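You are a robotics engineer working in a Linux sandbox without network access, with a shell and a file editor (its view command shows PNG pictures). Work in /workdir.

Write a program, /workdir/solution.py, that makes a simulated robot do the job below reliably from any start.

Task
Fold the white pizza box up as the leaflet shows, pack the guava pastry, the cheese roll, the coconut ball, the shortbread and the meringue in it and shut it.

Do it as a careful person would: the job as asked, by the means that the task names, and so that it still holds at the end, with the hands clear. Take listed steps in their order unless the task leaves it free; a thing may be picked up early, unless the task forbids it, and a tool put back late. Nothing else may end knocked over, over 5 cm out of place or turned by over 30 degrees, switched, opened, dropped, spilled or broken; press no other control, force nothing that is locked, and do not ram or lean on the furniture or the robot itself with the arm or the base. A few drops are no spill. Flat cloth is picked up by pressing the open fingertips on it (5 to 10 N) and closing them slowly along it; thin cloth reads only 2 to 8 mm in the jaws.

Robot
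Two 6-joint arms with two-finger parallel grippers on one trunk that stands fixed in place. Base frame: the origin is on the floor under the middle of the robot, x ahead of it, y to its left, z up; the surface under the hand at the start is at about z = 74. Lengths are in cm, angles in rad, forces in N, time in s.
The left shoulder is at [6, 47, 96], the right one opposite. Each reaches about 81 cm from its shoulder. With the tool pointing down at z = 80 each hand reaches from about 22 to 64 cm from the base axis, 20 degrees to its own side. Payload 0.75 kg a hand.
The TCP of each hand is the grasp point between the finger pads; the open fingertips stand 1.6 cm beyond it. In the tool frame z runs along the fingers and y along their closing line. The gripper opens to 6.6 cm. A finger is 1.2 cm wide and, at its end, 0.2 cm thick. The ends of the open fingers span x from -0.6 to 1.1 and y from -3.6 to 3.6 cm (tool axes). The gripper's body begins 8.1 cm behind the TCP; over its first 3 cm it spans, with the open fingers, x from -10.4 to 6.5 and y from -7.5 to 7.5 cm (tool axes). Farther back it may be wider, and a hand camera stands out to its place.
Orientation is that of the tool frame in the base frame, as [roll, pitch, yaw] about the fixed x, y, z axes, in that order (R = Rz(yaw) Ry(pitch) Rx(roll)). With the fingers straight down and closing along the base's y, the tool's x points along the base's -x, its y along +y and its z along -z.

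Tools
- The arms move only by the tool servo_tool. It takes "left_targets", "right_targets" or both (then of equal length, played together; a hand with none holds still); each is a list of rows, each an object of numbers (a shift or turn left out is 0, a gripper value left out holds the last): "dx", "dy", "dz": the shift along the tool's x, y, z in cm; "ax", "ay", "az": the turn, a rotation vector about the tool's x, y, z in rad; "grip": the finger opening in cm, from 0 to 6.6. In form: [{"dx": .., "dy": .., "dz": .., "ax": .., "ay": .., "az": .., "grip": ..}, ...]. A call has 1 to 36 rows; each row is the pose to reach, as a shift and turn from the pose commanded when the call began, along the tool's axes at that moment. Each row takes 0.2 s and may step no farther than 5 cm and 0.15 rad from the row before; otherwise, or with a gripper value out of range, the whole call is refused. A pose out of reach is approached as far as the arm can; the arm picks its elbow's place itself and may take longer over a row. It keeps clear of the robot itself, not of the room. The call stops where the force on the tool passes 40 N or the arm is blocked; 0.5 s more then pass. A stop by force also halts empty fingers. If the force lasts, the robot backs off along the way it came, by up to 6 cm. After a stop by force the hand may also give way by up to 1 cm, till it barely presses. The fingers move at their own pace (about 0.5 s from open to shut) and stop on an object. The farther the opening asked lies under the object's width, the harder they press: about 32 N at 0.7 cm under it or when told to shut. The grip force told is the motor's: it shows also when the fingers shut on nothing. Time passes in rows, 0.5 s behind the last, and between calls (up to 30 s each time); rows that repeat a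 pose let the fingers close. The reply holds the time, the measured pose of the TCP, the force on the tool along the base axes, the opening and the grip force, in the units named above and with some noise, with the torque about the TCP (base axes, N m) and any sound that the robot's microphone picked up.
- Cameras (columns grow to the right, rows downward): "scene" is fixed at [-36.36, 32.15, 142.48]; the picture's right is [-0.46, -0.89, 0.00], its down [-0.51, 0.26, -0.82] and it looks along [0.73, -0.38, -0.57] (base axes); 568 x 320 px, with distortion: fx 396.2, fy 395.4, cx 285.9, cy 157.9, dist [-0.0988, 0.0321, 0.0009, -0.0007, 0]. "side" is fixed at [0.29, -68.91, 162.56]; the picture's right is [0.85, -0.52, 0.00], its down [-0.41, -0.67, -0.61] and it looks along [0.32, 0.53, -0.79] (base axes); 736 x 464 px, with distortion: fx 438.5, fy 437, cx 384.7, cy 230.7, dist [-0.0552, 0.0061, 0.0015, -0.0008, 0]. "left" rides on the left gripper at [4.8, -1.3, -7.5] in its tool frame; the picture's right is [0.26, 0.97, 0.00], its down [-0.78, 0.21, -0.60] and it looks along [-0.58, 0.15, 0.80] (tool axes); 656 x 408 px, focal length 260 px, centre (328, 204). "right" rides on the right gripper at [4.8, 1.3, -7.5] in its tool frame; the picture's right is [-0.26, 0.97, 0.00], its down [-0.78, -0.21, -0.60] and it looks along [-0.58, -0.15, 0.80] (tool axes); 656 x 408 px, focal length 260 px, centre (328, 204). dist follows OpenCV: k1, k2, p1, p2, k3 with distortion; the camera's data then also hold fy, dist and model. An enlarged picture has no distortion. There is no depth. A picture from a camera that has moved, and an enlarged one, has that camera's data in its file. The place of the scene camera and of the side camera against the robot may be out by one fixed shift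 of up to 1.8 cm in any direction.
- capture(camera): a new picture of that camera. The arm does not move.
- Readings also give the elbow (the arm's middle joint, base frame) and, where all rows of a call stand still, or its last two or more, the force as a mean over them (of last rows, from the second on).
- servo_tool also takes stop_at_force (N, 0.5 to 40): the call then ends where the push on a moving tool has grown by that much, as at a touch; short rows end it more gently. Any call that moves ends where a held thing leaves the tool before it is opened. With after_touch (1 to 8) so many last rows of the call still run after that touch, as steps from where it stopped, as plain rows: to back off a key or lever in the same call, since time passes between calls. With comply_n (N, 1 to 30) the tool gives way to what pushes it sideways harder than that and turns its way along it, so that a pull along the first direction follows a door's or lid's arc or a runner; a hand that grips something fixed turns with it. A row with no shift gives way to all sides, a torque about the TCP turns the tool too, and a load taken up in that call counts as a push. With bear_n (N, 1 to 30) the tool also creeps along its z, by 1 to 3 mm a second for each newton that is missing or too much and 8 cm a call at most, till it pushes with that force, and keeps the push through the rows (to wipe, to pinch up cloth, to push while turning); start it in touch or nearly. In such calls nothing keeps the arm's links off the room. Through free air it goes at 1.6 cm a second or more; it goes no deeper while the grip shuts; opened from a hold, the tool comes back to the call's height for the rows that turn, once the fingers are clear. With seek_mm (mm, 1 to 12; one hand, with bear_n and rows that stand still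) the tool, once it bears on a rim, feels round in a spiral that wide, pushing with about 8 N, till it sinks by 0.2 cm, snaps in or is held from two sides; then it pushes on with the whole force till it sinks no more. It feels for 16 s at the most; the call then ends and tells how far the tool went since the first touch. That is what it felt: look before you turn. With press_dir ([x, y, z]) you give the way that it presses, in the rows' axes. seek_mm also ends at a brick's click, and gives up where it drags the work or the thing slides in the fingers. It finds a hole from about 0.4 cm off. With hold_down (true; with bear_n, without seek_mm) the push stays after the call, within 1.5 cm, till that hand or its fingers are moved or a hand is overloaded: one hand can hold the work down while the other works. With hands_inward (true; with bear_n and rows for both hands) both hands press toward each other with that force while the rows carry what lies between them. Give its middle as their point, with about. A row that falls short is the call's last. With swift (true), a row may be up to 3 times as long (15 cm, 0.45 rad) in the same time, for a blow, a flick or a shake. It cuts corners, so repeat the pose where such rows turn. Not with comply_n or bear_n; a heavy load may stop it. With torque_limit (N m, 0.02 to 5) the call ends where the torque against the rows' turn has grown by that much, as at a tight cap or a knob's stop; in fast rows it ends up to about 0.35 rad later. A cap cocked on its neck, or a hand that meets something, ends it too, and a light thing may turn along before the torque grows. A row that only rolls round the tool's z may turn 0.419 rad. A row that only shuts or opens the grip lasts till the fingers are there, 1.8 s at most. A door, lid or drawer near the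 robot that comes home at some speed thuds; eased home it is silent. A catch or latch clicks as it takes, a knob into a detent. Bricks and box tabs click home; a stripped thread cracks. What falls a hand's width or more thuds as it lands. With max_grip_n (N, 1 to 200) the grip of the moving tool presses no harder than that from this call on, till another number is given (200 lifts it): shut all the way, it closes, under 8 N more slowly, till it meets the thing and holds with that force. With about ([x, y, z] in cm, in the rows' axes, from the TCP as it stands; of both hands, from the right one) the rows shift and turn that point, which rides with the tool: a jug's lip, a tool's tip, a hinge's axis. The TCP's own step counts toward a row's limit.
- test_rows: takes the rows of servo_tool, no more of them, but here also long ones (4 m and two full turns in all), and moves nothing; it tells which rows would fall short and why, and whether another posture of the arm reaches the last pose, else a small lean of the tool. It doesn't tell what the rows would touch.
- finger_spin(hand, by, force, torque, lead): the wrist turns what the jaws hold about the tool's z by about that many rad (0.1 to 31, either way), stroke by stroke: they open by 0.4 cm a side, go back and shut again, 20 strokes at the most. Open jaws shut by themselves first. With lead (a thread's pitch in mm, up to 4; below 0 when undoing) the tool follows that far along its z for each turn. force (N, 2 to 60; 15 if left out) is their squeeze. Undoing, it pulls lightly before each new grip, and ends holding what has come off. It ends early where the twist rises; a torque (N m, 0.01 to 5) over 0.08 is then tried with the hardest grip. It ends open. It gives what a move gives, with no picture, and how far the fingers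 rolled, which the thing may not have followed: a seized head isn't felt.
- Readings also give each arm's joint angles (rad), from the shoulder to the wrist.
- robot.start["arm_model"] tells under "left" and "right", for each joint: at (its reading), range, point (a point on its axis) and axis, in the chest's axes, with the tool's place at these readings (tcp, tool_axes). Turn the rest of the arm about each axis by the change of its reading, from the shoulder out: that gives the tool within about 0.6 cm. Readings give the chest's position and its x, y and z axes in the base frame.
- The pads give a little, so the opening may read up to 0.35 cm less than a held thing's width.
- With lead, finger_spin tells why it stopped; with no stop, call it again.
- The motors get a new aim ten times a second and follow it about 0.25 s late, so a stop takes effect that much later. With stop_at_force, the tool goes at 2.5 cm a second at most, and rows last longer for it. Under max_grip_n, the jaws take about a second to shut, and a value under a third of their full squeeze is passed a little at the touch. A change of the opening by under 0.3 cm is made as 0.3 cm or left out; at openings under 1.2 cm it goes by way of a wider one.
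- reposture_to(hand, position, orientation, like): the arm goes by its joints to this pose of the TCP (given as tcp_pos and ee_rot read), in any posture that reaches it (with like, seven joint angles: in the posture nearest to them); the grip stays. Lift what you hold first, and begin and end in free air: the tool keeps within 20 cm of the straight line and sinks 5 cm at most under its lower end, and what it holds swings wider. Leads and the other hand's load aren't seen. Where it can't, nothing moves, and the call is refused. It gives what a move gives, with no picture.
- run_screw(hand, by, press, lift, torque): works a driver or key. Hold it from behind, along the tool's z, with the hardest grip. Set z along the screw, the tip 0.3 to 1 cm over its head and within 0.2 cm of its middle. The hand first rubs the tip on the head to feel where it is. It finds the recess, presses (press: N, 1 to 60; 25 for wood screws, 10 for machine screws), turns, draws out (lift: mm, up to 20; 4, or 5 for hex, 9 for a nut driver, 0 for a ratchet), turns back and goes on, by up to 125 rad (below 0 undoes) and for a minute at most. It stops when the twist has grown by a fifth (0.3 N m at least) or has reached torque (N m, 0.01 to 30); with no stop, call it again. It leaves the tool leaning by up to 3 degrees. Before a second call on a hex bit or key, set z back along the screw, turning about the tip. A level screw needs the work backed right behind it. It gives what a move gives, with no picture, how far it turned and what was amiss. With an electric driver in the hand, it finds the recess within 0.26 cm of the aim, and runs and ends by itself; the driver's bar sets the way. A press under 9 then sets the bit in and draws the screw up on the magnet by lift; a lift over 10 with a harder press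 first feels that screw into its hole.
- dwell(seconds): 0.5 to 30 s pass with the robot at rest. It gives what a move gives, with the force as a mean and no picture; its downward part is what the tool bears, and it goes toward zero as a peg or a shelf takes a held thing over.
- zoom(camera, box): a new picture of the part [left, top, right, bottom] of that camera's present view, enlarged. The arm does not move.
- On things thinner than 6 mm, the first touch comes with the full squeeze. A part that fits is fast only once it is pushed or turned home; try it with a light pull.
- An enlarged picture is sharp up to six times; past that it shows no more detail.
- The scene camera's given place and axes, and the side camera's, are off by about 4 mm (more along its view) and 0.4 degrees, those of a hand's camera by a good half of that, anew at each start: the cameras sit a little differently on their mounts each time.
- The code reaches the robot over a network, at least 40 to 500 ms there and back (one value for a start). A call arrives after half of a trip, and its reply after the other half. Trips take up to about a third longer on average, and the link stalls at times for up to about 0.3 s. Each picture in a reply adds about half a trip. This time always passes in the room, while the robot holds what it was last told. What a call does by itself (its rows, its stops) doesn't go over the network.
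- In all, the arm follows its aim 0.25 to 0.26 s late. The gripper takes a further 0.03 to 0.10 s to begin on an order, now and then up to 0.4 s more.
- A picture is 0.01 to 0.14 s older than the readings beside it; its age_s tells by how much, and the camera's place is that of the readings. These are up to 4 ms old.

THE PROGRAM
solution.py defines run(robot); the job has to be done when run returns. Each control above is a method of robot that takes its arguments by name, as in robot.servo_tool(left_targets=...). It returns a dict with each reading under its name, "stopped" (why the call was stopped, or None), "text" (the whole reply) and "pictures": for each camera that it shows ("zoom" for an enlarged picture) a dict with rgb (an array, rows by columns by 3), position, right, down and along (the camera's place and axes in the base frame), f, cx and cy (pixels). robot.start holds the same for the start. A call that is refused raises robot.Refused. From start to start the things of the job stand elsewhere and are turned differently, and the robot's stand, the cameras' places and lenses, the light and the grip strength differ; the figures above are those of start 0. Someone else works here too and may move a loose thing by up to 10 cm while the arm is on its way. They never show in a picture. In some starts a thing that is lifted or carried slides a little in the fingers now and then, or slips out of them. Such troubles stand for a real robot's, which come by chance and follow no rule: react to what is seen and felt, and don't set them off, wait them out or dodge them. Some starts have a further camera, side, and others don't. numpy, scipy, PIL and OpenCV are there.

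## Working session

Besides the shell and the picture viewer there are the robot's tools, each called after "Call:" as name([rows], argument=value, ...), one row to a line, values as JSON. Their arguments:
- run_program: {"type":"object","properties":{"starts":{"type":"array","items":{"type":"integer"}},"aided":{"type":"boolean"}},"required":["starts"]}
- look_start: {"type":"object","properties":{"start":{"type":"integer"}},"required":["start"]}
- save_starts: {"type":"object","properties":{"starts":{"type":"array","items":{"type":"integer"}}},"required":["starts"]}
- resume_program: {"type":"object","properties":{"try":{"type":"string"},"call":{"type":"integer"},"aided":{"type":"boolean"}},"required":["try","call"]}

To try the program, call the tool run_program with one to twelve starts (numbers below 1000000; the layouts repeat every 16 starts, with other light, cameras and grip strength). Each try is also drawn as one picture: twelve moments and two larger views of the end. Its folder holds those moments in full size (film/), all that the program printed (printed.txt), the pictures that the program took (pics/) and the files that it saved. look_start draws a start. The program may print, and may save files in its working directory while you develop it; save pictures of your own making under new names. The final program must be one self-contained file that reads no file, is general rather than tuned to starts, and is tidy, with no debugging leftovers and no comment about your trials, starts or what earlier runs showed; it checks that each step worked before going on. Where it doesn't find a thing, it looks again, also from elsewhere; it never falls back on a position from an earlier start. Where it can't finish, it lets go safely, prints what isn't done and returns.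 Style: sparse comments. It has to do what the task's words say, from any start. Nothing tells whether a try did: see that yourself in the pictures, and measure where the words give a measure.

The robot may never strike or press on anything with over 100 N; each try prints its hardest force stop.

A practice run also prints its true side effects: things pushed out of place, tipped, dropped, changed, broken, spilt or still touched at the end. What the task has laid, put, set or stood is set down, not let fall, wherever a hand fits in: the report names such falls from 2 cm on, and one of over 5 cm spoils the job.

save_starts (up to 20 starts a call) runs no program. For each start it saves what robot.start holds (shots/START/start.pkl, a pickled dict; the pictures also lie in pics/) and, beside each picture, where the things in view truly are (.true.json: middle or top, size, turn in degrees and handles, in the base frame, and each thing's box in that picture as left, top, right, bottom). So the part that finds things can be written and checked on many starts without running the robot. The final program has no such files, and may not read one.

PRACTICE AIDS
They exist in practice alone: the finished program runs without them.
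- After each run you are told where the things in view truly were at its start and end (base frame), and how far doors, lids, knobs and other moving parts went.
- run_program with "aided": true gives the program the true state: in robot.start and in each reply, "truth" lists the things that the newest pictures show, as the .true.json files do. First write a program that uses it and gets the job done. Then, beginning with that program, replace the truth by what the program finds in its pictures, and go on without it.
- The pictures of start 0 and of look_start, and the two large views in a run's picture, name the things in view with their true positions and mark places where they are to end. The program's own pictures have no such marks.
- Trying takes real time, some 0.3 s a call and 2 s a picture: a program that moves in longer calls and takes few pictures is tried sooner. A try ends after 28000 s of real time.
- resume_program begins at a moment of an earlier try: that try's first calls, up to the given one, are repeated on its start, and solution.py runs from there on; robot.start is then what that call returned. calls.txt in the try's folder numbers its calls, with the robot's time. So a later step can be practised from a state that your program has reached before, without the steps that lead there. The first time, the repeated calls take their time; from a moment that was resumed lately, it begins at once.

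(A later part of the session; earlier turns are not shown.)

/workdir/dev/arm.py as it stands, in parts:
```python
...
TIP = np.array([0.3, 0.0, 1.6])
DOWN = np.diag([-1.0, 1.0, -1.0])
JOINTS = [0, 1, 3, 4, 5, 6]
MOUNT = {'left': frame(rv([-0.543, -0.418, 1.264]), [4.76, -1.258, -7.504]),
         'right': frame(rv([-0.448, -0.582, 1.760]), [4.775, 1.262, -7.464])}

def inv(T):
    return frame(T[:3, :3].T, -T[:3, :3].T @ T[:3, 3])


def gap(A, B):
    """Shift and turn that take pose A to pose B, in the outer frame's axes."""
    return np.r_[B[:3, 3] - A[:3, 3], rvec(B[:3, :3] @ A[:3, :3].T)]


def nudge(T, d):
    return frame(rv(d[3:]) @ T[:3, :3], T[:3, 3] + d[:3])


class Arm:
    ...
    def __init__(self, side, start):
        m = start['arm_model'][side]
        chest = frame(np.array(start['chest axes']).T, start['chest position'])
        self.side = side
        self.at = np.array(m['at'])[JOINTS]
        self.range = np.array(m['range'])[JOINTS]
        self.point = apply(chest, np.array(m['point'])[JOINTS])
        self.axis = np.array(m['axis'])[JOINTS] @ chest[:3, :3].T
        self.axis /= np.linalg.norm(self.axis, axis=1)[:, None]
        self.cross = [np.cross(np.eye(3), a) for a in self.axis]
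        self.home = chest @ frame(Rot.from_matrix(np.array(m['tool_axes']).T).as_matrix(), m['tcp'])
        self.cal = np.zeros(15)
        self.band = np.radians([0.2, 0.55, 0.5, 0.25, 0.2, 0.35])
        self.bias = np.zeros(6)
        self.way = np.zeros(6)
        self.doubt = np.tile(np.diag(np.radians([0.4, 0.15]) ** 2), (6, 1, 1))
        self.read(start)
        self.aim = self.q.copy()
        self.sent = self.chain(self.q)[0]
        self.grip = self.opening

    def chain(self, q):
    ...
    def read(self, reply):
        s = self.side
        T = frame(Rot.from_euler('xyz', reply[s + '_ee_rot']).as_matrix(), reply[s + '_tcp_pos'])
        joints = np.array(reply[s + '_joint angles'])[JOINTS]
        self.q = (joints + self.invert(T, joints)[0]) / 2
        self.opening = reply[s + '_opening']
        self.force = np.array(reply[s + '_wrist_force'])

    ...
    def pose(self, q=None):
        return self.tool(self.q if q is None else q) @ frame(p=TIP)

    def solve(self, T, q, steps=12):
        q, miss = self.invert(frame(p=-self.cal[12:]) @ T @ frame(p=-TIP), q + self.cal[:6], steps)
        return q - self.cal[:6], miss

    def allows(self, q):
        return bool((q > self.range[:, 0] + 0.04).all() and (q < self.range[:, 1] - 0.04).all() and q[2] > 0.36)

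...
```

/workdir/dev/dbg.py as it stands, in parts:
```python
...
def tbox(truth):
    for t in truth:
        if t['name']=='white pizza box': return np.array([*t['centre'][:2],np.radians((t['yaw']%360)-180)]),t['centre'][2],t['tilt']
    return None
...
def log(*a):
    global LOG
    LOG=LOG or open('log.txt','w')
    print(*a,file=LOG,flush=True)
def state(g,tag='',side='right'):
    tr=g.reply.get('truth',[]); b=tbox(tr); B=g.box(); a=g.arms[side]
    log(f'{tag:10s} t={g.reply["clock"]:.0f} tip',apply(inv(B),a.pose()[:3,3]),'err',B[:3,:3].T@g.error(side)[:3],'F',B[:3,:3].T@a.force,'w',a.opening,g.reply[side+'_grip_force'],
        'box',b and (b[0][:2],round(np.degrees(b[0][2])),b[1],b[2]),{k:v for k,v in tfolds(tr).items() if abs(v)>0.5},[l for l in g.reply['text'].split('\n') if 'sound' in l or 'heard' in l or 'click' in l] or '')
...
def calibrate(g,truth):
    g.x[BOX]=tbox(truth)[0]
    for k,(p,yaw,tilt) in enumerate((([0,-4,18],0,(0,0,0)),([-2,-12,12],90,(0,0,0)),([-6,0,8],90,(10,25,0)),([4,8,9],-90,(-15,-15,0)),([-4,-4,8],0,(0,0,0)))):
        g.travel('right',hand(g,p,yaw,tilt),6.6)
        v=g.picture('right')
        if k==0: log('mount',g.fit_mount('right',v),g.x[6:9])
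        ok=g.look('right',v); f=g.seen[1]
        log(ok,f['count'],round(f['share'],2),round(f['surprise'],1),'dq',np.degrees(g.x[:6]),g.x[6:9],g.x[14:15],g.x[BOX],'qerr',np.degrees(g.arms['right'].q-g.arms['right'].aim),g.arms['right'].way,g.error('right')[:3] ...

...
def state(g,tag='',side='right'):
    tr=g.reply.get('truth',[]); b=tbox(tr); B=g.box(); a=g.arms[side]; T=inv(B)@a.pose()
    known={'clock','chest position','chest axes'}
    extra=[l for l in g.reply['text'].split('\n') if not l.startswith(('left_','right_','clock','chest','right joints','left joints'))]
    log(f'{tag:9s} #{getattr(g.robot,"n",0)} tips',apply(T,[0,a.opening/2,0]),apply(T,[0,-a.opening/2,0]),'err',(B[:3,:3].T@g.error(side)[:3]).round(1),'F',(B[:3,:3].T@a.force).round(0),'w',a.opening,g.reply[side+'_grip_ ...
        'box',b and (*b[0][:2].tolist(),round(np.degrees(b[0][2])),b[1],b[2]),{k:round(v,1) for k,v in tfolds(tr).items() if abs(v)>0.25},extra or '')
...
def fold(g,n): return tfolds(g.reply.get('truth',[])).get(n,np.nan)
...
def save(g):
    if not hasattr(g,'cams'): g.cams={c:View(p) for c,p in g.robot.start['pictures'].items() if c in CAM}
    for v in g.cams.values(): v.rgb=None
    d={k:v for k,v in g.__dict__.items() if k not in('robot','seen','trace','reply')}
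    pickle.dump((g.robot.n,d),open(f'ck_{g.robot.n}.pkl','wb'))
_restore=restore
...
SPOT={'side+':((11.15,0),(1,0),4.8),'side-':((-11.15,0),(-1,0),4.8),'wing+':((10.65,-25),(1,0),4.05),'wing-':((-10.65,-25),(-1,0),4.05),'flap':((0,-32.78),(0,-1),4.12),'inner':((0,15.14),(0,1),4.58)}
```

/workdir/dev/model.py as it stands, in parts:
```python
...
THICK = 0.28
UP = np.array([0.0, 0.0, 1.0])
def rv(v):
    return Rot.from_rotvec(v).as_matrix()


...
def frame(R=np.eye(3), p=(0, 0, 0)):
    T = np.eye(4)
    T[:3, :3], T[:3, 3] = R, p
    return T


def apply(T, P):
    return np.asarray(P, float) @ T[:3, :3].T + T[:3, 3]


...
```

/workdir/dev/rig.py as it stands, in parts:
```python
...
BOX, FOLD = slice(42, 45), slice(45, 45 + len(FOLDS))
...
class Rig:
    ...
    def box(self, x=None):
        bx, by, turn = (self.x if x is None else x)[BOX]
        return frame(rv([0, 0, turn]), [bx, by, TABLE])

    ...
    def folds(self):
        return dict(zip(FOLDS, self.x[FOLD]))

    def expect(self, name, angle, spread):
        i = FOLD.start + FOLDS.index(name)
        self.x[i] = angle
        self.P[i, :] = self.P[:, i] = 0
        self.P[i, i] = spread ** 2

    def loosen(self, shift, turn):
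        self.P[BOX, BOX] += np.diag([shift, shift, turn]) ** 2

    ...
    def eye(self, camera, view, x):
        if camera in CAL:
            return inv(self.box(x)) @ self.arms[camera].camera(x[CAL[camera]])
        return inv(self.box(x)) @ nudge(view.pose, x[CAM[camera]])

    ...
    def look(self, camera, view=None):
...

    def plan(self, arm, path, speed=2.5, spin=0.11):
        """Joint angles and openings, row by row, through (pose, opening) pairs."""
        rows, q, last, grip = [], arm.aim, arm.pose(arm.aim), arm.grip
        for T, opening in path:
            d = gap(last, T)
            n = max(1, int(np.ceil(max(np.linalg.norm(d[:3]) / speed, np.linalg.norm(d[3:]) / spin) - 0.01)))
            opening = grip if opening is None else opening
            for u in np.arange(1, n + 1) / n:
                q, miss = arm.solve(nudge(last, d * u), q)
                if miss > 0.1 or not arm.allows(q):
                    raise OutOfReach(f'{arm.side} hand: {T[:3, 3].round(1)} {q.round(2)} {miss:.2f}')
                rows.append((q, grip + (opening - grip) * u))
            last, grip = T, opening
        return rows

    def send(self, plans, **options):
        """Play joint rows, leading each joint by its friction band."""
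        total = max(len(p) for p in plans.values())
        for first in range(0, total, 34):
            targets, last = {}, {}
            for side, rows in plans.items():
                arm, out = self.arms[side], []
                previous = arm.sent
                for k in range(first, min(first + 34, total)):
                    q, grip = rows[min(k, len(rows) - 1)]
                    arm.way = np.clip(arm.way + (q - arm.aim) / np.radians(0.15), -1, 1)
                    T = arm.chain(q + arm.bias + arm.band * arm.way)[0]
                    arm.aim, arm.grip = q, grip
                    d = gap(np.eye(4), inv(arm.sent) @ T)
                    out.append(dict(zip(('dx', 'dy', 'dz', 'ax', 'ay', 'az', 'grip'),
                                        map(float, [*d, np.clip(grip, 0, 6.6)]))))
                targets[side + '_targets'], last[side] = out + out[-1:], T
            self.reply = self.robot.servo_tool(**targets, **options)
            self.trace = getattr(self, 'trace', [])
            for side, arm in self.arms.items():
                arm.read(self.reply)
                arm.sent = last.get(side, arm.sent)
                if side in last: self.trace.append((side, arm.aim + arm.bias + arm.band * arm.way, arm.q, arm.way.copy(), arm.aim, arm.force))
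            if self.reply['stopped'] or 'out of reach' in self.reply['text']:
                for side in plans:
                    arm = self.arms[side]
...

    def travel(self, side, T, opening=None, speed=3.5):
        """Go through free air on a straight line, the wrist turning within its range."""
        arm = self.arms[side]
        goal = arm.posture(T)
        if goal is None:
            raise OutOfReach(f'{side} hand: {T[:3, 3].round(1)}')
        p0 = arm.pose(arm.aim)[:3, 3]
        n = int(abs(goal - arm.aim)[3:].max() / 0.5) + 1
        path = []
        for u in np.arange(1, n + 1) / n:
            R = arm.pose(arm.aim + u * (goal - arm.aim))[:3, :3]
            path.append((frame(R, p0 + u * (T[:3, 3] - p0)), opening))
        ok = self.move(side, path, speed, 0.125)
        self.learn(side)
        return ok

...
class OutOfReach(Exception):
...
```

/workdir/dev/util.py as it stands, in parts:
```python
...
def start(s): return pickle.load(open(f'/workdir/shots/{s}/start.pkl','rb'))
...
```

View /workdir/v.png

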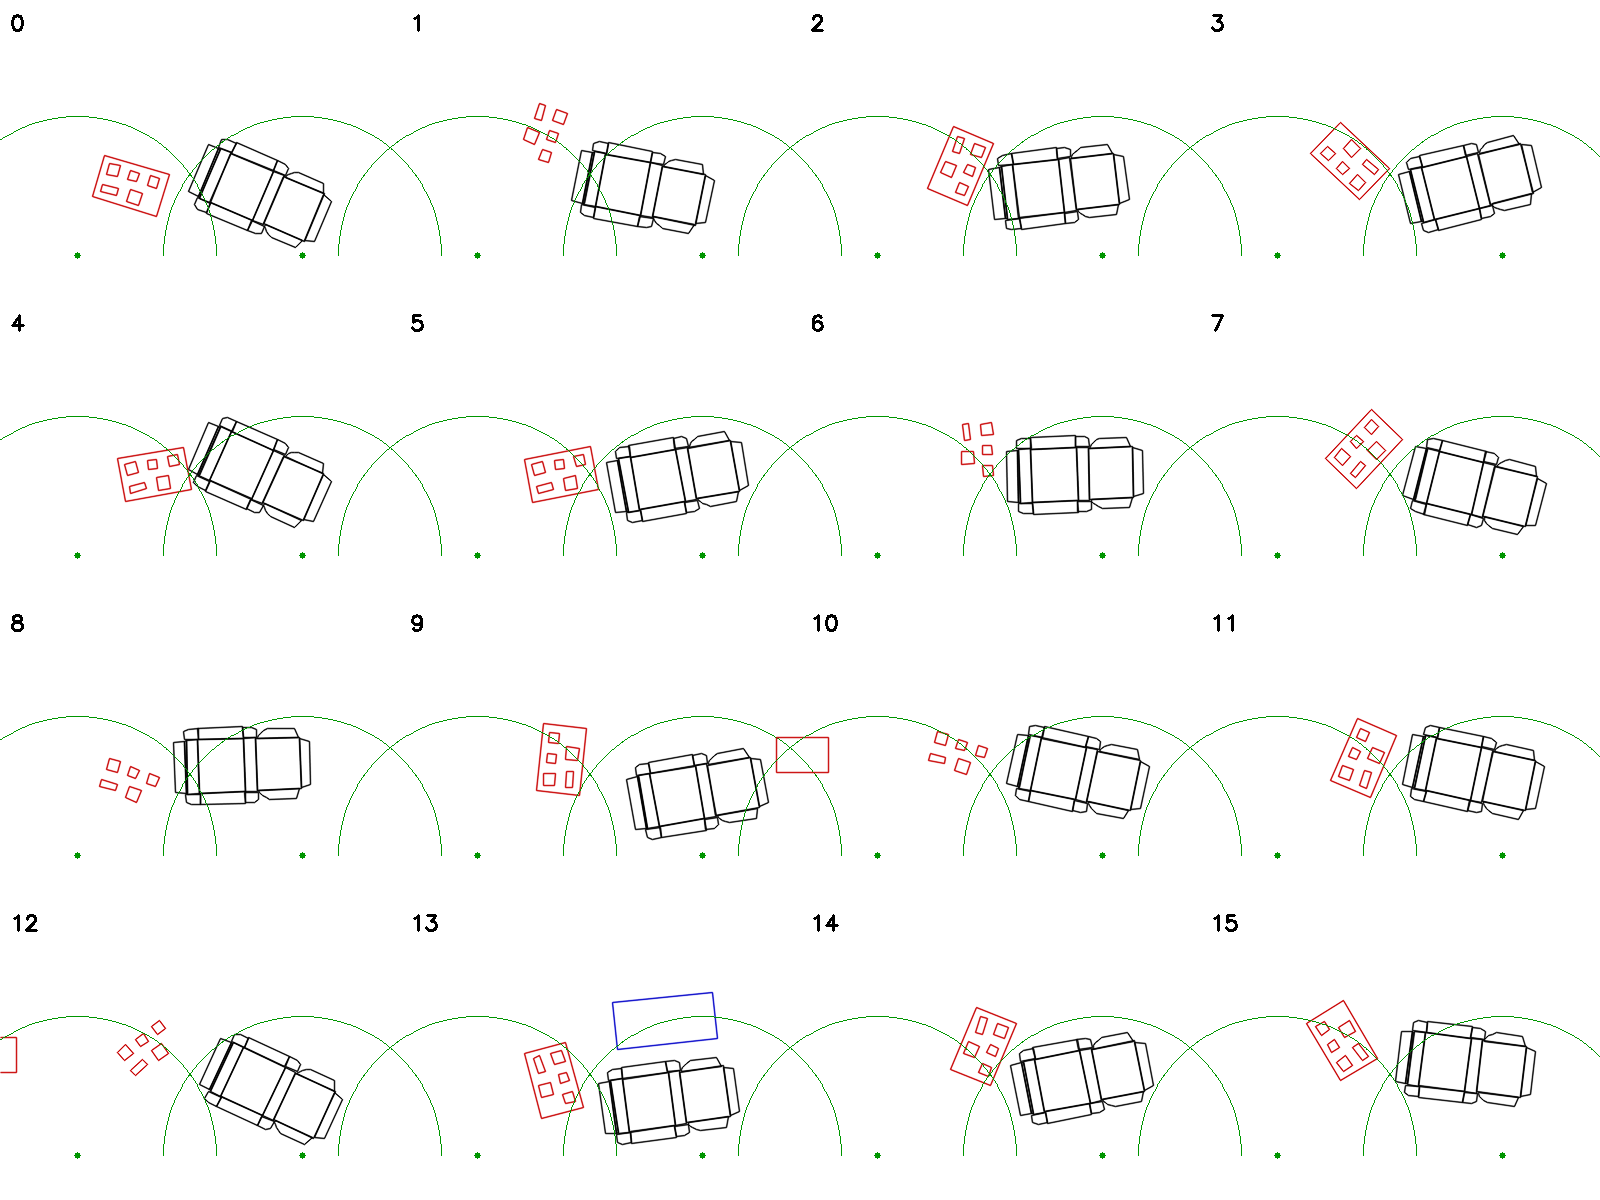

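```bash
cd /workdir && cat runs/023*/solution.py; cut -c1-230 runs/023*/log.txt; cat dev/an4.py; cat dev/last.sh; python - <<'E'
import pickle
s=pickle.load(open('/workdir/shots/11/start.pkl','rb'))
import json
print(json.dumps(s['arm_model']['right']))
print(s['text'][:1500])
E
```

```text
import sys; sys.path.insert(0,'/workdir/dev')
from dbg import *
def run(robot):
    g=restore(robot,'009','a'); t0=time.time(); arm=g.arms['right']
    for name in('side+','side-','wing+','flap'):
        c,u,L=SPOT[name]; log('---',name)
        P=lambda *a,**k: pinch(g,c,u,*a,**k)
        g.move('right',[(frame(p=[0,0,4])@arm.pose(),None)]); g.travel('right',*P(-5,6.6,z=4,back=5.9-L)); g.loosen(1,0.03); g.look('right')
        b=6.6-L
        g.move('right',[P(-5,6.6,back=b-0.7,z=1.5),P(-5,6.6,back=b-0.7,z=0.55),P(-5,6.6,back=b+0.6,z=0.5)],0.5); state(g,'push')
        b+=0.2
        g.move('right',[P(-3,6.6,back=b,z=-1.5)],0.25); state(g,'press'); 
        g.move('right',[P(-2.8,6.4,back=b,z=-2.1,grip=5.0)],0.2,0.02,max_grip_n=11); state(g,'close')
        out=[]
        for a,z,N in((2,-2.8,11),(2,-3,18),(7,-3.2,18),(10,-3.2,18),(13,-3.2,18),(16,-3.2,18),(20,-3.2,18),(25,-3.2,18),(30,-3.2,18)):
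            w=arm.opening
            g.move('right',[P(a,w,z=z,back=b-(6.6-w)/2,grip=w-1.2)],0.3,0.05,max_grip_n=N)
            out.append((a,fold(g,name),arm.opening,g.reply['right_grip_force'],round(arm.force[2])))
            if g.reply['right_grip_force']<5: break
        log(*out)
        g.move('right',[P(a,6.6,z=0.3,back=b-.5,grip=6.6),P(0,6.6,z=3,back=1)]); state(g,'up')
    log(time.time()-t0)
--- side+
push      #17 t30 tips [ 9.17 -0.13  0.6 ] [15.74 -0.17  0.04] err [ 0.4 -0.1  0.1] F [10.  5. -1.] w 6.59 0.1 box (41.8, -26.5, -11, 74.2, 0) {} 
press     #18 t32 tips [ 9.58 -0.14  0.24] [15.83 -0.19 -0.07] err [ 0.3 -0.2  1.8] F [-9. -5. 27.] w 6.26 0.1 box (41.8, -26.5, -11, 74.2, 0) {} 
close     #19 t34 tips [ 9.77 -0.1   0.21] [15.81 -0.15 -0.06] err [ 0.4 -0.1  2.3] F [-10.  -9.  31.] w 6.05 11.4 box (41.9, -26.5, -11, 74.1, 0) {'side+': 0.3} 
(2, 8.2, 6.01, 10.4, 26) (2, 8.3, 5.98, 17.9, 34) (7, 14.6, 5.94, 17.3, 35) (10, 18.4, 5.9, 16.2, 33) (13, 22.6, 5.87, 14.6, 31) (16, 26.1, 5.83, 14.2, 33) (20, 8.0, 4.54, 0.0, 24)
up        #27 t44 tips [10.08  0.07  2.96] [16.67  0.1   2.95] err [-0.1  0.1 -0. ] F [-8. -5.  2.] w 6.59 0.1 box (42.0, -26.1, -10, 74.1, 0) {'side+': 8.0} 
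--- side-
push      #31 t51 tips [-15.35   0.05   0.08] [-8.79  0.09  0.67] err [-0.   0.1  0.2] F [-4. -4.  2.] w 6.59 0.1 box (42.5, -26.2, -11, 74.2, 0) {'side+': 8.0} 
press     #32 t53 tips [-15.36   0.06  -0.09] [-8.79  0.12  0.38] err [0. 0. 0.] F [0. 1. 6.] w 6.59 0.1 box (42.5, -26.2, -11, 74.2, 0) {'side+': 8.0} ['stopped in row 8 (right hand): the force on the tool passed its limit ']
close     #33 t55 tips [-15.35   0.04  -0.08] [-9.67  0.12  0.27] err [0. 0. 0.] F [-1.  1.  6.] w 5.69 1.3 box (42.5, -26.2, -11, 74.2, 0) {'side+': 8.0} ['stopped in row 8 (right hand): the force on the tool passed its limit ']
(2, 1.2, 4.9, 0.0, 1)
up        #35 t58 tips [-16.8   -0.31   2.89] [-10.21  -0.32   2.91] err [-0.1 -0.3 -0.1] F [ 3.  4. -5.] w 6.59 0.0 box (42.9, -26.5, -11, 74.1, 0) {'side-': 1.2} 
--- wing+
push      #39 t65 tips [  8.01 -24.9    0.61] [ 14.58 -24.91   0.14] err [0.5 0.1 0.2] F [11.  1.  0.] w 6.59 0.0 box (42.9, -26.5, -11, 74.1, 0) {'side+': 8.0} 
press     #40 t68 tips [  8.39 -24.98   0.26] [ 14.65 -24.99  -0.01] err [0.3 0.  1.8] F [-12.  -0.  33.] w 6.26 0.1 box (42.9, -26.5, -11, 74.1, 0) {'side+': 8.0} 
close     #41 t69 tips [  8.58 -24.94   0.41] [ 14.8  -24.96   0.18] err [0. 0. 0.] F [2. 0. 3.] w 6.23 1.1 box (42.9, -26.6, -11, 74.2, 0) {'side+': 8.0} ['stopped in row 4 (right hand): the force on the tool passed its limit ']
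(2, 0.9, 5.98, 0.1, 1)
up        #43 t73 tips [  9.6  -25.09   2.73] [ 16.19 -25.05   2.7 ] err [-0.1 -0.1 -0.3] F [-2.  1. -4.] w 6.59 0.0 box (42.9, -26.6, -11, 74.2, 0) {'wing+': 0.9, 'side+': 8.0} 
--- flap
push      #47 t81 tips [  0.25 -30.37   0.65] [  0.17 -36.94   0.1 ] err [ 0.2 -0.7  0.2] F [ 3. -5.  1.] w 6.59 0.3 box (42.9, -26.6, -11, 74.2, 0) {'wing+': 0.9, 'side+': 8.0} 
press     #48 t83 tips [  0.24 -30.46   0.49] [  0.14 -36.99   0.08] err [0. 0. 0.] F [-0.  2.  7.] w 6.55 0.1 box (42.9, -26.6, -11, 74.2, 0) {'wing+': 0.9, 'side+': 8.0} ['stopped in row 8 (right hand): the force on the tool pas
close     #49 t85 tips [  0.3  -30.54   0.41] [  0.21 -37.06   0.08] err [0. 0. 0.] F [-1.  3.  8.] w 6.52 0.1 box (43.0, -26.5, -11, 74.2, 0) {'flap': 0.3, 'wing+': 0.9, 'side+': 8.0} ['stopped in row 9 (right hand): the force on
(2, 1.2, 5.83, 1.4, 6)
up        #51 t88 tips [  0.   -32.03   2.87] [  0.02 -38.62   2.94] err [ 0.  -0.2 -0.1] F [ 1.  0. -4.] w 6.59 0.0 box (43.0, -26.5, -11, 74.2, 0) {'flap': 1.2, 'wing+': 0.9, 'wing-': 0.4} 
88.35672307014465
import pickle,glob,numpy as np
np.set_printoptions(precision=2,suppress=True,linewidth=200)
d=pickle.load(open(sorted(glob.glob('/workdir/runs/*/data.pkl'))[-1],'rb'))
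dq=np.array([x[0]-x[1] for x in d]); tau=np.array([-x[4].T@np.r_[x[2]/100,x[3]] for x in d])
for a,b in zip(dq,tau): print(np.degrees(a),b)
for j in range(6):
    A=np.c_[dq[:,j],np.ones(len(dq))]; c=np.linalg.lstsq(A,tau[:,j],rcond=None)[0]; print(j,c,np.std(A@c-tau[:,j]))
cd /workdir; d=$(ls -d runs/* | tail -1); echo $d; date +%T; grep -v '^True\|^mount' $d/log.txt | cut -c1-${1:-260}
{"at": [0.89221, 0.2159, 0.0, 1.48301, -0.00157, 1.46363, 0.88785], "range": [[-3.05433, 3.05433], [-1.81514, 1.22173], [0.0, 0.0], [0.03491, 3.10669], [-3.05433, 3.05433], [-1.8326, 2.19911], [-3.05433, 3.05433]], "point": [[6.0, -47.0, -4.8], [6.0, -47.0, 0.0], [6.0, -47.0, 0.0], [13.69, -37.47, 28.03], [26.14, -22.03, 25.47], [32.36, -14.3, 24.19], [32.24, -14.49, 13.72]], "axis": [[0.0, 0.0, 1.0], [-0.7785, 0.6276, 0.0], [0.0, 0.0, 0.0], [-0.7785, 0.6276, 0.0], [0.6225, 0.7721, -0.1279], [-0.7786, 0.6275, -0.0016], [-0.0119, -0.0173, -0.9998]], "slides": [false, false, false, false, false, false, false], "tcp": [32.13, -14.65, 4.22], "tool_axes": [[-0.9999, -0.0037, 0.0112], [-0.0039, 0.9998, -0.0173], [-0.0111, -0.0173, -0.9998]]}
clock: 0.0
left_tcp_pos: [33.25, 12.1, 102.55]
left_ee_rot: [3.124, -0.014, 3.136]
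left_wrist_force: [-0.7, 0.2, 0.2]
left_ft_torque: [-0.07, 0.02, 0.05]
left_opening: 6.59
left_grip_force: 0.1
left_joint angles: [0.908, 0.305, 0.0, 1.276, 0.0, 1.583, 0.902]
left_elbow: [15.09, 35.41, 122.8]
right_tcp_pos: [32.12, -14.64, 100.22]
right_ee_rot: [-3.124, -0.011, -3.138]
right_wrist_force: [0.9, 0.2, 0.1]
right_ft_torque: [-0.01, -0.02, -0.03]
right_opening: 6.59
right_grip_force: 0.1
right_joint angles: [0.892, 0.216, 0.0, 1.484, -0.002, 1.464, 0.888]
right_elbow: [13.7, -37.49, 124.01]
chest position: [0.02, 0.02, 96.0]
chest axes: [[1.0, -0.0002, 0.0], [0.0002, 1.0, 0.0], [0.0, 0.0, 1.0]]
```

```bash
cd /workdir
python - <<'E'
import re
p='/workdir/dev/rig.py'; s=open(p).read()
a=s.index("    def plan(self"); b=s.index("    def travel(self")
s=s[:a]+'''    def plan(self, arm, path, speed=2.5, spin=0.11):
        """Rows of joint angles, opening and push through (pose, opening[, push]) points."""
        rows, q, last, grip, push = [], arm.aim, arm.pose(arm.aim), arm.grip, arm.push
        for T, opening, *more in path:
            d = gap(last, T)
            load = more[0] if more else np.zeros(6)
            opening = grip if opening is None else opening
            n = max(1, int(np.ceil(max(np.linalg.norm(d[:3]) / speed, np.linalg.norm(d[3:]) / spin,
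                                       np.linalg.norm((load - push)[:3]) / 7) - 0.01)))
            for u in np.arange(1, n + 1) / n:
                q, miss = arm.solve(nudge(last, d * u), q)
                if miss > 0.1 or not arm.allows(q):
                    raise OutOfReach(f'{arm.side} hand: {T[:3, 3].round(1)} {q.round(2)} {miss:.2f}')
                rows.append((q, grip + (opening - grip) * u, push + (load - push) * u))
            last, grip, push = T, opening, load
        return rows

    def send(self, plans, **options):
        """Play joint rows, leading each joint by its friction band and by the push wanted."""
        total = max(len(p) for p in plans.values())
        for first in range(0, total, 34):
            targets, last = {}, {}
            for side, rows in plans.items():
                arm, out = self.arms[side], []
                for k in range(first, min(first + 34, total)):
                    q, grip, push = rows[min(k, len(rows) - 1)]
                    lead = arm.lead(q, push)
                    arm.way = np.clip(arm.way + (q + lead - arm.aim - arm.led) / np.radians(0.15), -1, 1)
                    T = arm.chain(q + lead + arm.bias + arm.band * arm.way)[0]
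                    arm.aim, arm.grip, arm.push, arm.led = q, grip, push, lead
                    d = gap(np.eye(4), inv(arm.sent) @ T)
                    out.append(dict(zip(('dx', 'dy', 'dz', 'ax', 'ay', 'az', 'grip'),
                                        map(float, [*d, np.clip(grip, 0, 6.6)]))))
                targets[side + '_targets'], last[side] = out + out[-1:], T
            self.reply = self.robot.servo_tool(**targets, **options)
            for side, arm in self.arms.items():
                arm.read(self.reply)
                arm.sent = last.get(side, arm.sent)
            if self.reply['stopped'] or 'out of reach' in self.reply['text']:
                for side in plans:
                    self.arms[side].settle()
                return False
        return True

    def move(self, side, path, speed=2.5, spin=0.11, **options):
        return self.send({side: self.plan(self.arms[side], path, speed, spin)}, **options)

'''+s[b:]
open(p,'w').write(s)
p='/workdir/dev/arm.py'; s=open(p).read()
s=s.replace("""        self.aim = self.q.copy()
        self.sent = self.chain(self.q)[0]
        self.grip = self.opening
""","""        self.settle()
        self.grip = self.opening

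    def settle(self):
        \"\"\"Take the reading as the command, as the robot does after a stop.\"\"\"
        self.aim, self.sent = self.q.copy(), self.chain(self.q)[0]
        self.way, self.push, self.led = np.zeros(6), np.zeros(6), np.zeros(6)

    def lead(self, q, push):
        \"\"\"How far the joints' commands must lie ahead for a force and torque at the tips.\"\"\"
        if not push.any():
            return np.zeros(6)
        T, J, _ = self.chain(q)
        return J.T @ np.r_[push[:3], push[3:] + np.cross(T[:3, :3] @ TIP, push[:3])] / STIFFNESS
""")
s=s.replace("JOINTS = [0, 1, 3, 4, 5, 6]\n","JOINTS = [0, 1, 3, 4, 5, 6]\nSTIFFNESS = 100 * np.array([84.0, 170, 130, 40, 100, 12])\n")
s=s.replace("        self.way = np.zeros(6)\n        self.doubt","        self.doubt")
open(p,'w').write(s)
E
cat >> dev/dbg.py <<'E'
def restore(robot,run,name,cls=None):
    g=_restore(robot,run,name,cls); g.reply=robot.start
    for a in g.arms.values():
        if not hasattr(a,'push'): a.push=np.zeros(6); a.led=np.zeros(6)
    return g
DATA=[]
def rec(g,side='right'):
    a=g.arms[side]
    DATA.append((a.aim+a.led+a.bias+a.band*a.way,a.q,a.force,np.array(g.reply[side+'_ft_torque']),a.chain(a.q)[1],a.way.copy(),a.push,g.reply['stopped']))
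    pickle.dump(DATA,open('data.pkl','wb'))
E
cat > solution.py <<'E'
import sys; sys.path.insert(0,'/workdir/dev')
from dbg import *
def stance(g,c,u,d,phi,w,D=0,z=0.28,grip=None,share=0,shift=0):
    u=np.array([*u,0.]); R=rv(np.cross(u,UP)*np.radians(phi)); B=g.box()
    arm=R@u*(w/2+0.2)
    T=B@frame(R@rv([0,0,0 if abs(u[1])>0.5 else np.pi/2])@DOWN,np.array([*c,z])-(d+0.2+shift)*u+arm)
    F=-D*UP
    return T,w if grip is None else grip,np.r_[F,np.cross(B[:3,:3]@(-arm*(1-share)),F)]
def run(robot):
    g=restore(robot,'009','a'); t0=time.time(); arm=g.arms['right']
    for name,N in(('side+',13),('side-',13),('wing+',13),('flap',16)):
        c,u,L=SPOT[name]; log('---',name,N)
        S=lambda *a,**k: stance(g,c,u,*a,**k)
        d=6.6-L-0.45
        g.move('right',[(frame(p=[0,0,4])@arm.pose(),6.6)]); g.travel('right',*S(d,-3,6.6,z=4)[:2]); g.loosen(1,0.03); g.look('right'); rec(g)
        g.move('right',[S(d,-3,6.6,z=1.0),S(d,-3,6.6,z=0.5),S(d,-3,6.6,z=0.25),S(d,-3,6.6,D=22,share=1)],1.0); state(g,'press'); rec(g)
        g.move('right',[S(d,-3,6.15,D=22,share=1,grip=5.0)],max_grip_n=N); state(g,'close'); rec(g)
        out=[]; w=arm.opening; 
        for a,sh in((2,.3),(7,.6),(12,.8),(17,1),(22,1.2),(30,1.4),(38,1.6),(45,1.8)):
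            w=min(w,arm.opening)
            g.move('right',[S(d,a,w,D=26,grip=w-1.2,shift=sh)],0.3,0.05); rec(g)
            out.append((a,fold(g,name),arm.opening,g.reply['right_grip_force'],round(arm.force[2])))
            if g.reply['right_grip_force']<3 or g.reply['stopped']: break
        log(*out); state(g,'end')
        g.move('right',[S(d,a,6.6,D=5,shift=sh),S(d,0,6.6,z=1,shift=sh)]); state(g,'up'); rec(g)
    log(time.time()-t0)
E
```

```text
(no output)
```

Call:
resume_program(try="009_start11", call=13, aided=true)

```text
start 11: the program ran to its end; ended at 83 s after 40 calls; force stops 2, the hardest at 40 N; side effects: none; picture: runs/025_start11/film.png
truly, at the start (base frame, cm): white pizza box middle [42.0, -26.5, 74.1], turned 168.0 degrees; guava pastry middle [40.4, 18.2, 75.4], turned -109.0 degrees; white pizza box inside top [42.0, -26.6, 74.3], turned 168.0 degrees; cheese roll middle [37.8, 10.2, 75.5], turned -109.0 degrees; coconut ball middle [48.4, 14.8, 75.8], turned -114.0 degrees; shortbread middle [47.8, 5.9, 75.3], turned -114.0 degrees; meringue middle [56.3, 11.3, 75.9], turned -112.0 degrees; white pizza box right front ear middle [31.2, -11.8, 74.1], turned to -0.0 degrees (shut 90.0, open 0.0); white pizza box right side middle [28.7, -23.8, 74.1], turned to 0.0 degrees (shut 90.0, open 0.0); white pizza box front wall middle [44.5, -14.6, 74.1], turned to -0.0 degrees (shut 90.0, open 0.0); white pizza box wall top middle [45.0, -12.0, 74.1], turned to -0.0 degrees (shut 90.0, open 0.0); white pizza box inner wall middle [45.5, -9.3, 74.1], turned to 0.0 degrees (shut 90.0, open 0.0); baking sheet middle [46.7, 10.9, 74.4], turned -113.0 degrees; white pizza box right back ear middle [26.3, -35.5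, 74.1], turned to 0.0 degrees (shut 90.0, open 0.0); white pizza box back wall middle [39.6, -38.3, 74.1], turned to -0.0 degrees (shut 90.0, open 0.0); white pizza box left front ear middle [57.8, -17.2, 74.1], turned to -0.0 degrees (shut 90.0, open 0.0)
truly, at the end (base frame, cm): white pizza box middle [40.6, -23.1, 74.1], turned 168.0 degrees; guava pastry middle [40.4, 18.2, 75.4], turned -109.0 degrees; white pizza box inside top [40.5, -23.3, 74.3], turned 168.0 degrees; cheese roll middle [37.8, 10.2, 75.5], turned -109.0 degrees; coconut ball middle [48.4, 14.8, 75.8], turned -114.0 degrees; shortbread middle [47.8, 5.9, 75.3], turned -114.0 degrees; meringue middle [56.3, 11.3, 75.9], turned -112.0 degrees; white pizza box lid flap middle [33.4, -56.9, 74.9], turned to 21.6 degrees (shut 90.0, open 0.0); white pizza box lid middle [35.6, -46.2, 74.1], turned to 0.0 degrees (shut 90.0, open 0.0); white pizza box left lid wing middle [47.9, -49.1, 74.2], turned to 0.6 degrees (shut 90.0, open 0.0); white pizza box right lid wing middle [23.3, -43.9, 74.1], turned to 0.0 degrees (shut 90.0, open 0.0); white pizza box back wall middle [38.1, -34.9, 74.1], turned to -0.0 degrees (shut 90.0, open 0.0); white pizza box left back ear middle [51.2, -37.6, 74.9], turned to 0.1 degrees (shut 90.0, open 0.0); white pizza box right back ear middle [24.8, -32.0, 74.2], turned to 0.5 degrees (shut 90.0, open 0.0); baking sheet middle [46.7, 10.9, 74.4], turned -113.0 degrees; white pizza box right front ear middle [29.9, -8.3, 74.2], turned to 0.9 degrees (shut 90.0, open 0.0)
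truly, parts that move: white pizza box right front ear turns from 90 (shut) to 0 (open) degrees: -0 at the start, -0 to 1.1 on the way, 0.9 at the end; white pizza box right side turns from 90 (shut) to 0 (open) degrees: 0 at the start, -0.2 to 0 on the way, 0 at the end; white pizza box front wall turns from 90 (shut) to 0 (open) degrees: -0 at the start, -0 to 0.4 on the way, 0.2 at the end; white pizza box wall top turns from 90 (shut) to 0 (open) degrees: -0 at the start, -0 to -0 on the way, -0 at the end; white pizza box inner wall turns from 90 (shut) to 0 (open) degrees: 0 at the start, 0 to 0 on the way, -0 at the end; white pizza box right back ear turns from 90 (shut) to 0 (open) degrees: 0 at the start, 0 to 0.5 on the way, 0.5 at the end; white pizza box back wall turns from 90 (shut) to 0 (open) degrees: -0 at the start, -0.1 to 0.1 on the way, -0 at the end; white pizza box left front ear turns from 90 (shut) to 0 (open) degrees: -0 at the start, -0 to -0 on the way, -0 at the end
```

```bash
cd /workdir && sh dev/last.sh 330; cat > dev/an4.py <<'E'
import pickle,glob,numpy as np,sys
np.set_printoptions(precision=2,suppress=True,linewidth=200)
d=pickle.load(open(sorted(glob.glob('/workdir/runs/*/data.pkl'))[-1],'rb'))
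k=[i for i,x in enumerate(d) if x[7]]; d=d[:k[0]] if k else d
dq=np.array([x[0]-x[1] for x in d]); tau=np.array([-x[4].T@np.r_[x[2]/100,x[3]] for x in d])
if len(sys.argv)>1:
  for a,b in zip(dq,tau): print(np.degrees(a),b)
for j in range(6):
    A=np.c_[dq[:,j],np.ones(len(dq))]; c=np.linalg.lstsq(A,tau[:,j],rcond=None)[0]; print(j,c,np.std(A@c-tau[:,j]),np.std(tau[:,j]),len(d))
E
python dev/an4.py
```

```text
runs/025_start11
07:21:21
--- side+ 13
press     #17 t30 tips [ 9.86 -0.08  0.25] [16.41 -0.08 -0.07] err [ 0.  -0.1 -0. ] F [ 5.  2. 34.] w 6.55 0.1 box (42.0, -26.5, -12, 74.1, 0) {} 
close     #18 t31 tips [10.1  -0.08  0.18] [15.97 -0.09 -0.09] err [ 0.2 -0.1 -0.1] F [ 9.  4. 23.] w 5.87 11.7 box (42.1, -26.5, -12, 74.1, 0) {} 
(2, 6.4, 5.83, 13.2, 26) (7, 12.6, 5.8, 12.5, 26) (12, 18.7, 5.76, 11.6, 26) (17, 24.7, 5.72, 12.7, 25) (22, 30.4, 5.65, 11.3, 23) (30, 40.0, 5.54, 11.2, 22) (38, 18.6, 4.25, 0.0, 19)
end       #25 t40 tips [ 8.46 -0.88  0.28] [11.86 -0.9   2.83] err [-0.2 -0.9 -0.6] F [10.  3. 19.] w 4.25 0.0 box (39.8, -26.6, -12, 74.1, 0) {'side+': 18.6} 
up        #26 t42 tips [8.09 0.03 1.1 ] [14.68  0.02  1.1 ] err [-0.1  0.   0.1] F [-9. -5.  1.] w 6.59 0.0 box (39.4, -26.6, -11, 74.1, 0) {'side+': 18.6, 'front': 0.4} 
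--- side- 13
press     #30 t48 tips [-16.31   0.06   0.14] [-9.84  0.04  0.49] err [0.  0.  0.2] F [ 3.  4. 34.] w 6.48 0.0 box (39.4, -26.6, -11, 74.1, 0) {'fear-': 0.8, 'front': 0.4, 'side+': 18.6} 
close     #31 t50 tips [-16.26   0.05   0.13] [-11.12   0.03   0.33] err [-0.8  0.   0.1] F [-7. -1. 40.] w 5.15 2.6 box (39.4, -26.6, -11, 74.1, 0) {'fear-': 1.1, 'bear-': 0.4, 'front': 0.4, 'side+': 18.6} 
(2, -0.0, 4.68, 0.0, 4)
end       #32 t50 tips [-16.27   0.04   0.18] [-11.6    0.05   0.33] err [0. 0. 0.] F [4. 2. 4.] w 4.68 0.0 box (39.4, -26.6, -11, 74.1, 0) {'fear-': 1.1, 'bear-': 0.5, 'front': 0.4, 'side+': 18.6} ['stopped in row 2 (right hand): the force on the tool passed its limit ']
up        #33 t52 tips [-16.04  -0.36   0.88] [-9.45 -0.37  0.91] err [ 0.1 -0.4 -0.1] F [ 2.  4. -4.] w 6.59 0.0 box (39.2, -26.6, -10, 74.1, 0) {'fear-': 1.1, 'bear-': 0.5, 'side+': 18.6} 
--- wing+ 13
press     #37 t58 tips [  8.39 -25.11   0.31] [ 14.86 -25.14  -0.04] err [-0.2 -0.1  0. ] F [-2. -1. 38.] w 6.48 0.0 box (39.2, -26.6, -10, 74.1, 0) {'side+': 18.6, 'bear-': 0.5} 
close     #38 t59 tips [  8.83 -25.12   0.39] [ 14.8  -25.12   0.12] err [0. 0. 0.] F [-4.  0.  3.] w 5.98 0.0 box (39.2, -26.6, -10, 74.2, 0) {'side+': 18.6, 'bear-': 0.5} ['stopped in row 2 (right hand): the force on the tool passed its limit ']
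(2, 0.2, 4.9, 0.0, 36)
end       #39 t60 tips [  9.23 -25.17   0.24] [ 14.13 -25.18   0.49] err [ 0.4 -0.2 -0. ] F [11.  0. 36.] w 4.9 0.0 box (39.3, -26.7, -10, 74.2, 0) {'side+': 18.6, 'bear-': 0.5} 
up        #40 t62 tips [  8.55 -25.13   1.48] [ 15.14 -25.12   1.54] err [ 0.3 -0.1  0.5] F [-4. -0. -2.] w 6.59 0.1 box (38.8, -26.4, -11, 74.2, 0) {'wing+': 0.6, 'side+': 18.6, 'bear-': 0.5} 
--- flap 16
press     #44 t70 tips [  0.05 -30.72   0.32] [  0.08 -37.26  -0.03] err [0.1 0.1 0. ] F [ 3.  1. 31.] w 6.55 0.1 box (38.8, -26.4, -11, 74.2, 0) {'wing+': 0.6, 'bear-': 0.5, 'side+': 18.6} 
close     #45 t71 tips [  0.04 -31.42   0.25] [  0.07 -37.14  -0.01] err [ 0.1 -0.5  0. ] F [ 5. -9. 32.] w 5.72 15.1 box (38.8, -26.7, -11, 74.2, 0) {'wing+': 0.6, 'bear-': 0.5, 'side+': 18.6} 
(2, 7.3, 5.69, 14.8, 23) (7, 14.8, 5.62, 13.6, 21) (12, 22.4, 5.58, 12.5, 19) (17, 29.5, 5.47, 11.7, 28) (22, 37.8, 5.36, 13.6, 27) (30, 48.6, 5.0, 11.6, 26) (38, 21.6, 3.42, 0.1, 19)
end       #52 t80 tips [ -0.67 -30.69   0.39] [ -0.71 -33.34   2.55] err [-0.7 -0.9 -0.5] F [-3. -7. 19.] w 3.42 0.1 box (40.0, -24.3, -13, 74.2, 0) {'flap': 21.6, 'wing+': 0.6, 'bear-': 0.5, 'side+': 18.6} 
up        #53 t83 tips [  0.12 -29.2    1.09] [  0.12 -35.79   1.1 ] err [ 0.1 -0.   0.1] F [-5.  2.  2.] w 6.59 0.1 box (40.6, -23.1, -12, 74.1, 0) {'flap': 21.6, 'wing+': 0.6, 'bear-': 0.5, 'fear-': 0.9} 
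82.87475061416626
0 [73.77 -0.08] 0.3199879545908339 0.8965370469370075 14
1 [224.15   2.67] 2.7009892376549733 6.58571920317634 14
2 [221.17  -0.4 ] 0.6293696356159468 5.199555665912428 14
3 [46.94  0.94] 0.5964373331056719 0.735593502621163 14
4 [171.86   0.97] 1.3742710123898596 1.8250377663684387 14
5 [ 1.59 -0.07] 0.10604462991803416 0.10654920618004807 14
```

```bash
cd /workdir && sed -i 's/STIFFNESS = .*/STIFFNESS = 100 * np.array([74.0, 230, 222, 47, 170, 10])/' dev/arm.py && cat > dev/fold.py <<'E'
from rig import *

# name: (middle of the stroke on the crease, way out, length of the flap)
FLAPS = {'side+': ((11.15, 0), (1, 0), 4.8), 'side-': ((-11.15, 0), (-1, 0), 4.8),
         'wing+': ((10.65, -25), (1, 0), 4.05), 'wing-': ((-10.65, -25), (-1, 0), 4.05),
         'flap': ((0, -32.78), (0, -1), 4.12)}
WIDE = 6.6
FLARE = 0.094


def turn2(degrees):
    c, s = np.cos(np.radians(degrees)), np.sin(np.radians(degrees))
    return np.array([[c, -s], [s, c]])


def span(length, angle, depth, tilt):
    """Opening at which the outer finger meets a flap while the inner tip stands behind its crease."""
    face = np.c_[np.linspace(0, length, 60), np.full(60, -THICK / 2)] @ turn2(angle).T
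    a, b = ((face + [depth + 0.2, -THICK / 2]) @ turn2(tilt)).T
    return (a - FLARE * b)[b >= min(0, b.max())].max() - 0.2


class Stance:
    """Hand poses astride a crease, with the inner fingertip on the panel behind it."""

    def __init__(self, box, point, way, yaw=None):
        self.box, self.point, self.way = box, np.array([*point, THICK]), np.array([*way, 0.0])
        self.yaw = (0 if way[1] else np.pi / 2) if yaw is None else yaw

    def __call__(self, depth, tilt, opening, lift=0.0, down=0.0, inward=0.0, share=0.0, grip=None):
        R = rv(np.cross(self.way, UP) * np.radians(tilt))
        half = R @ self.way * (opening / 2 + 0.2)
        T = frame(R @ rv(UP * self.yaw) @ DOWN, self.point - (depth + 0.2) * self.way + lift * UP + half)
        force = self.box[:3, :3] @ (-down * UP - inward * self.way)
        return (self.box @ T, opening if grip is None else grip,
                np.r_[force, np.cross(self.box[:3, :3] @ half * (share - 1), force)])
E
cat > solution.py <<'E'
import sys; sys.path.insert(0,'/workdir/dev')
from dbg import *
from fold import *
def est(g):
    b=tbox(g.reply.get('truth',[])); f=g.seen[1]
    log('   look',f and (f['count'],round(f['share'],2),round(f['surprise'])),g.x[BOX][:2],round(np.degrees(g.x[BOX][2]),1),{k:round(v,1) for k,v in g.folds.items() if abs(v)>3})
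def stroke(g,name):
    c,u,L=FLAPS[name]; S=Stance(g.box(),c,u); arm=g.arms['right']; th=g.folds[name]
    if th<27:
        d=WIDE-span(L,th,0,0)
        if th<5:
            g.move('right',[S(d-.9,-5,WIDE,lift=1.2),S(d-.9,-5,WIDE,lift=.35),S(d-.9,-5,WIDE,lift=.3,down=2,share=2),S(d+.5,-5,WIDE,lift=.3,down=2,inward=2,share=2),S(d+.6,-2.6,WIDE,down=20,inward=3,share=1)],1.5); d+=.6; a0=-2.6
        else:
            d-=.5; a0=-1
            g.move('right',[S(d,a0,WIDE,lift=1),S(d,a0,WIDE,lift=.1),S(d,a0,WIDE,down=20,inward=3)],1.5)
        state(g,'press'); rec(g); w=6.4 if th<5 else 6.0
        g.move('right',[S(d,a0,w,down=20,inward=3,grip=w-1.2)],max_grip_n=13); state(g,'close'); rec(g)
        w=arm.opening; d0=w-span(L,th,0,0); tip=apply(inv(S.box),arm.pose()[:3,3])@S.way
        ok=g.move('right',[S(d+a/40,a,w-a/100,down=23,inward=6,grip=w-1.2) for a in (2,6,10,15,20)],0.5,0.09); state(g,'tilt'); rec(g); top=20
        if ok and g.reply['right_grip_force']>4:
            w=arm.opening; top=42
            ok=g.move('right',[S(d+a/40,a,w-(a-20)/40,down=23,inward=6,grip=w-1.4) for a in (24,30,36,42)],0.5,0.11,max_grip_n=8); state(g,'tilt'); rec(g)
        d+=top/40; guess=0.6*(th+1.4*top-16.5); w=arm.opening
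        back=[S(d,top*.5,WIDE,lift=.3)]
    else:
        d=min(4.3,WIDE-0.45-span(L,th,0,0)); goal=min(165,108+13*d); tilt=lambda t:np.clip((t-55)*.8,0,45)
        g.move('right',[S(d,0,WIDE,lift=3),S(d,0,WIDE,lift=.1),S(d,0,WIDE,down=20,inward=3)],1.5); state(g,'press'); rec(g)
        ts=np.linspace(th,goal,int((goal-th)/7)+2)
        path=[S(d,tilt(t),min(WIDE,span(L,t,d,tilt(t))),down=24,inward=6) for t in ts]
        g.move('right',path,1,0.12,max_grip_n=200); state(g,f'sweep {d:.1f} {goal:.0f}'); rec(g); guess=.6*(goal-16.5); w=arm.opening
        back=[S(d,tilt(t),min(WIDE,span(L,t,d,tilt(t))+.3),down=5) for t in np.linspace(goal,guess-10,4)[1:]]
    g.x[BOX][:2]+=(S.box[:3,:3]@S.way*-(0.6*(th<5)+(th<27)*0.8))[:2]
    g.move('right',back+[S(d,0,WIDE,lift=1),S(d,0,WIDE,lift=7)],2.5,.12); state(g,'up'); rec(g)
    g.expect(name,max(th,guess),12); g.loosen(1,0.03); g.look('right'); est(g)
def run(robot):
    g=restore(robot,'009','a'); t0=time.time(); arm=g.arms['right']
    for name in('side+','side-'):
        c,u,L=FLAPS[name]; log('---',name)
        g.move('right',[(frame(p=[0,0,3])@arm.pose(),6.6)]); g.travel('right',*Stance(g.box(),c,u)(1.5,0,6.6,lift=7)[:2]); g.loosen(1,0.03); g.look('right'); est(g); save(g)
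        for k in range(5):
            if g.folds[name]>80: break
            stroke(g,name); save(g)
    log(time.time()-t0)
E
```

```text
(no output)
```

Call:
resume_program(try="009_start11", call=13, aided=true)

```text
start 11: the program ran to its end; ended at 100 s after 56 calls; force stops 1, the hardest at 40 N; side effects: none; picture: runs/026_start11/film.png
truly, at the start (base frame, cm): white pizza box middle [42.0, -26.5, 74.1], turned 168.0 degrees; guava pastry middle [40.4, 18.2, 75.4], turned -109.0 degrees; white pizza box inside top [42.0, -26.6, 74.3], turned 168.0 degrees; cheese roll middle [37.8, 10.2, 75.5], turned -109.0 degrees; coconut ball middle [48.4, 14.8, 75.8], turned -114.0 degrees; shortbread middle [47.8, 5.9, 75.3], turned -114.0 degrees; meringue middle [56.3, 11.3, 75.9], turned -112.0 degrees; white pizza box right front ear middle [31.2, -11.8, 74.1], turned to -0.0 degrees (shut 90.0, open 0.0); white pizza box right side middle [28.7, -23.8, 74.1], turned to 0.0 degrees (shut 90.0, open 0.0); white pizza box front wall middle [44.5, -14.6, 74.1], turned to -0.0 degrees (shut 90.0, open 0.0); white pizza box wall top middle [45.0, -12.0, 74.1], turned to -0.0 degrees (shut 90.0, open 0.0); white pizza box inner wall middle [45.5, -9.3, 74.1], turned to 0.0 degrees (shut 90.0, open 0.0); baking sheet middle [46.7, 10.9, 74.4], turned -113.0 degrees; white pizza box right back ear middle [26.3, -35.5, 74.1], turned to 0.0 degrees (shut 90.0, open 0.0); white pizza box back wall middle [39.6, -38.3, 74.1], turned to -0.0 degrees (shut 90.0, open 0.0); white pizza box left front ear middle [57.8, -17.2, 74.1], turned to -0.0 degrees (shut 90.0, open 0.0)
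truly, at the end (base frame, cm): white pizza box middle [34.0, -24.8, 74.1], turned 169.0 degrees; guava pastry middle [40.4, 18.2, 75.4], turned -109.0 degrees; white pizza box inside top [34.0, -25.0, 74.3], turned 169.0 degrees; cheese roll middle [37.8, 10.2, 75.5], turned -109.0 degrees; coconut ball middle [48.4, 14.8, 75.8], turned -114.0 degrees; shortbread middle [47.8, 5.9, 75.3], turned -114.0 degrees; meringue middle [56.3, 11.3, 75.9], turned -112.0 degrees; white pizza box right side middle [20.7, -22.3, 74.2], turned to 0.3 degrees (shut 90.0, open 0.0); white pizza box right back ear middle [18.4, -34.1, 74.2], turned to 0.3 degrees (shut 90.0, open 0.0); white pizza box right front ear middle [23.1, -10.2, 74.2], turned to 0.4 degrees (shut 90.0, open 0.0); white pizza box back wall middle [31.7, -36.7, 74.1], turned to -0.0 degrees (shut 90.0, open 0.0); white pizza box front wall middle [36.3, -13.0, 74.2], turned to 0.3 degrees (shut 90.0, open 0.0); white pizza box wall top middle [36.8, -10.3, 74.2], turned to -0.1 degrees (shut 90.0, open 0.0); white pizza box inner wall middle [37.4, -7.7, 74.2], turned to -0.0 degrees (shut 90.0, open 0.0); white pizza box left side middle [45.5, -27.1, 76.5], turned to 77.0 degrees (shut 90.0, open 0.0); white pizza box right lid wing middle [17.1, -46.0, 74.1], turned to -0.0 degrees (shut 90.0, open 0.0)
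truly, parts that move: white pizza box right front ear turns from 90 (shut) to 0 (open) degrees: -0 at the start, -0 to 0.4 on the way, 0.4 at the end; white pizza box right side turns from 90 (shut) to 0 (open) degrees: 0 at the start, 0 to 0.3 on the way, 0.3 at the end; white pizza box front wall turns from 90 (shut) to 0 (open) degrees: -0 at the start, -0 to 0.4 on the way, 0.3 at the end; white pizza box wall top turns from 90 (shut) to 0 (open) degrees: -0 at the start, -0.1 to -0 on the way, -0.1 at the end; white pizza box inner wall turns from 90 (shut) to 0 (open) degrees: 0 at the start, 0 to 0 on the way, -0 at the end; white pizza box right back ear turns from 90 (shut) to 0 (open) degrees: 0 at the start, 0 to 0.3 on the way, 0.3 at the end; white pizza box back wall turns from 90 (shut) to 0 (open) degrees: -0 at the start, -0 to 0.1 on the way, -0 at the end; white pizza box left front ear turns from 90 (shut) to 0 (open) degrees: -0 at the start, -14.3 to 0.1 on the way, -1.1 at the end
```

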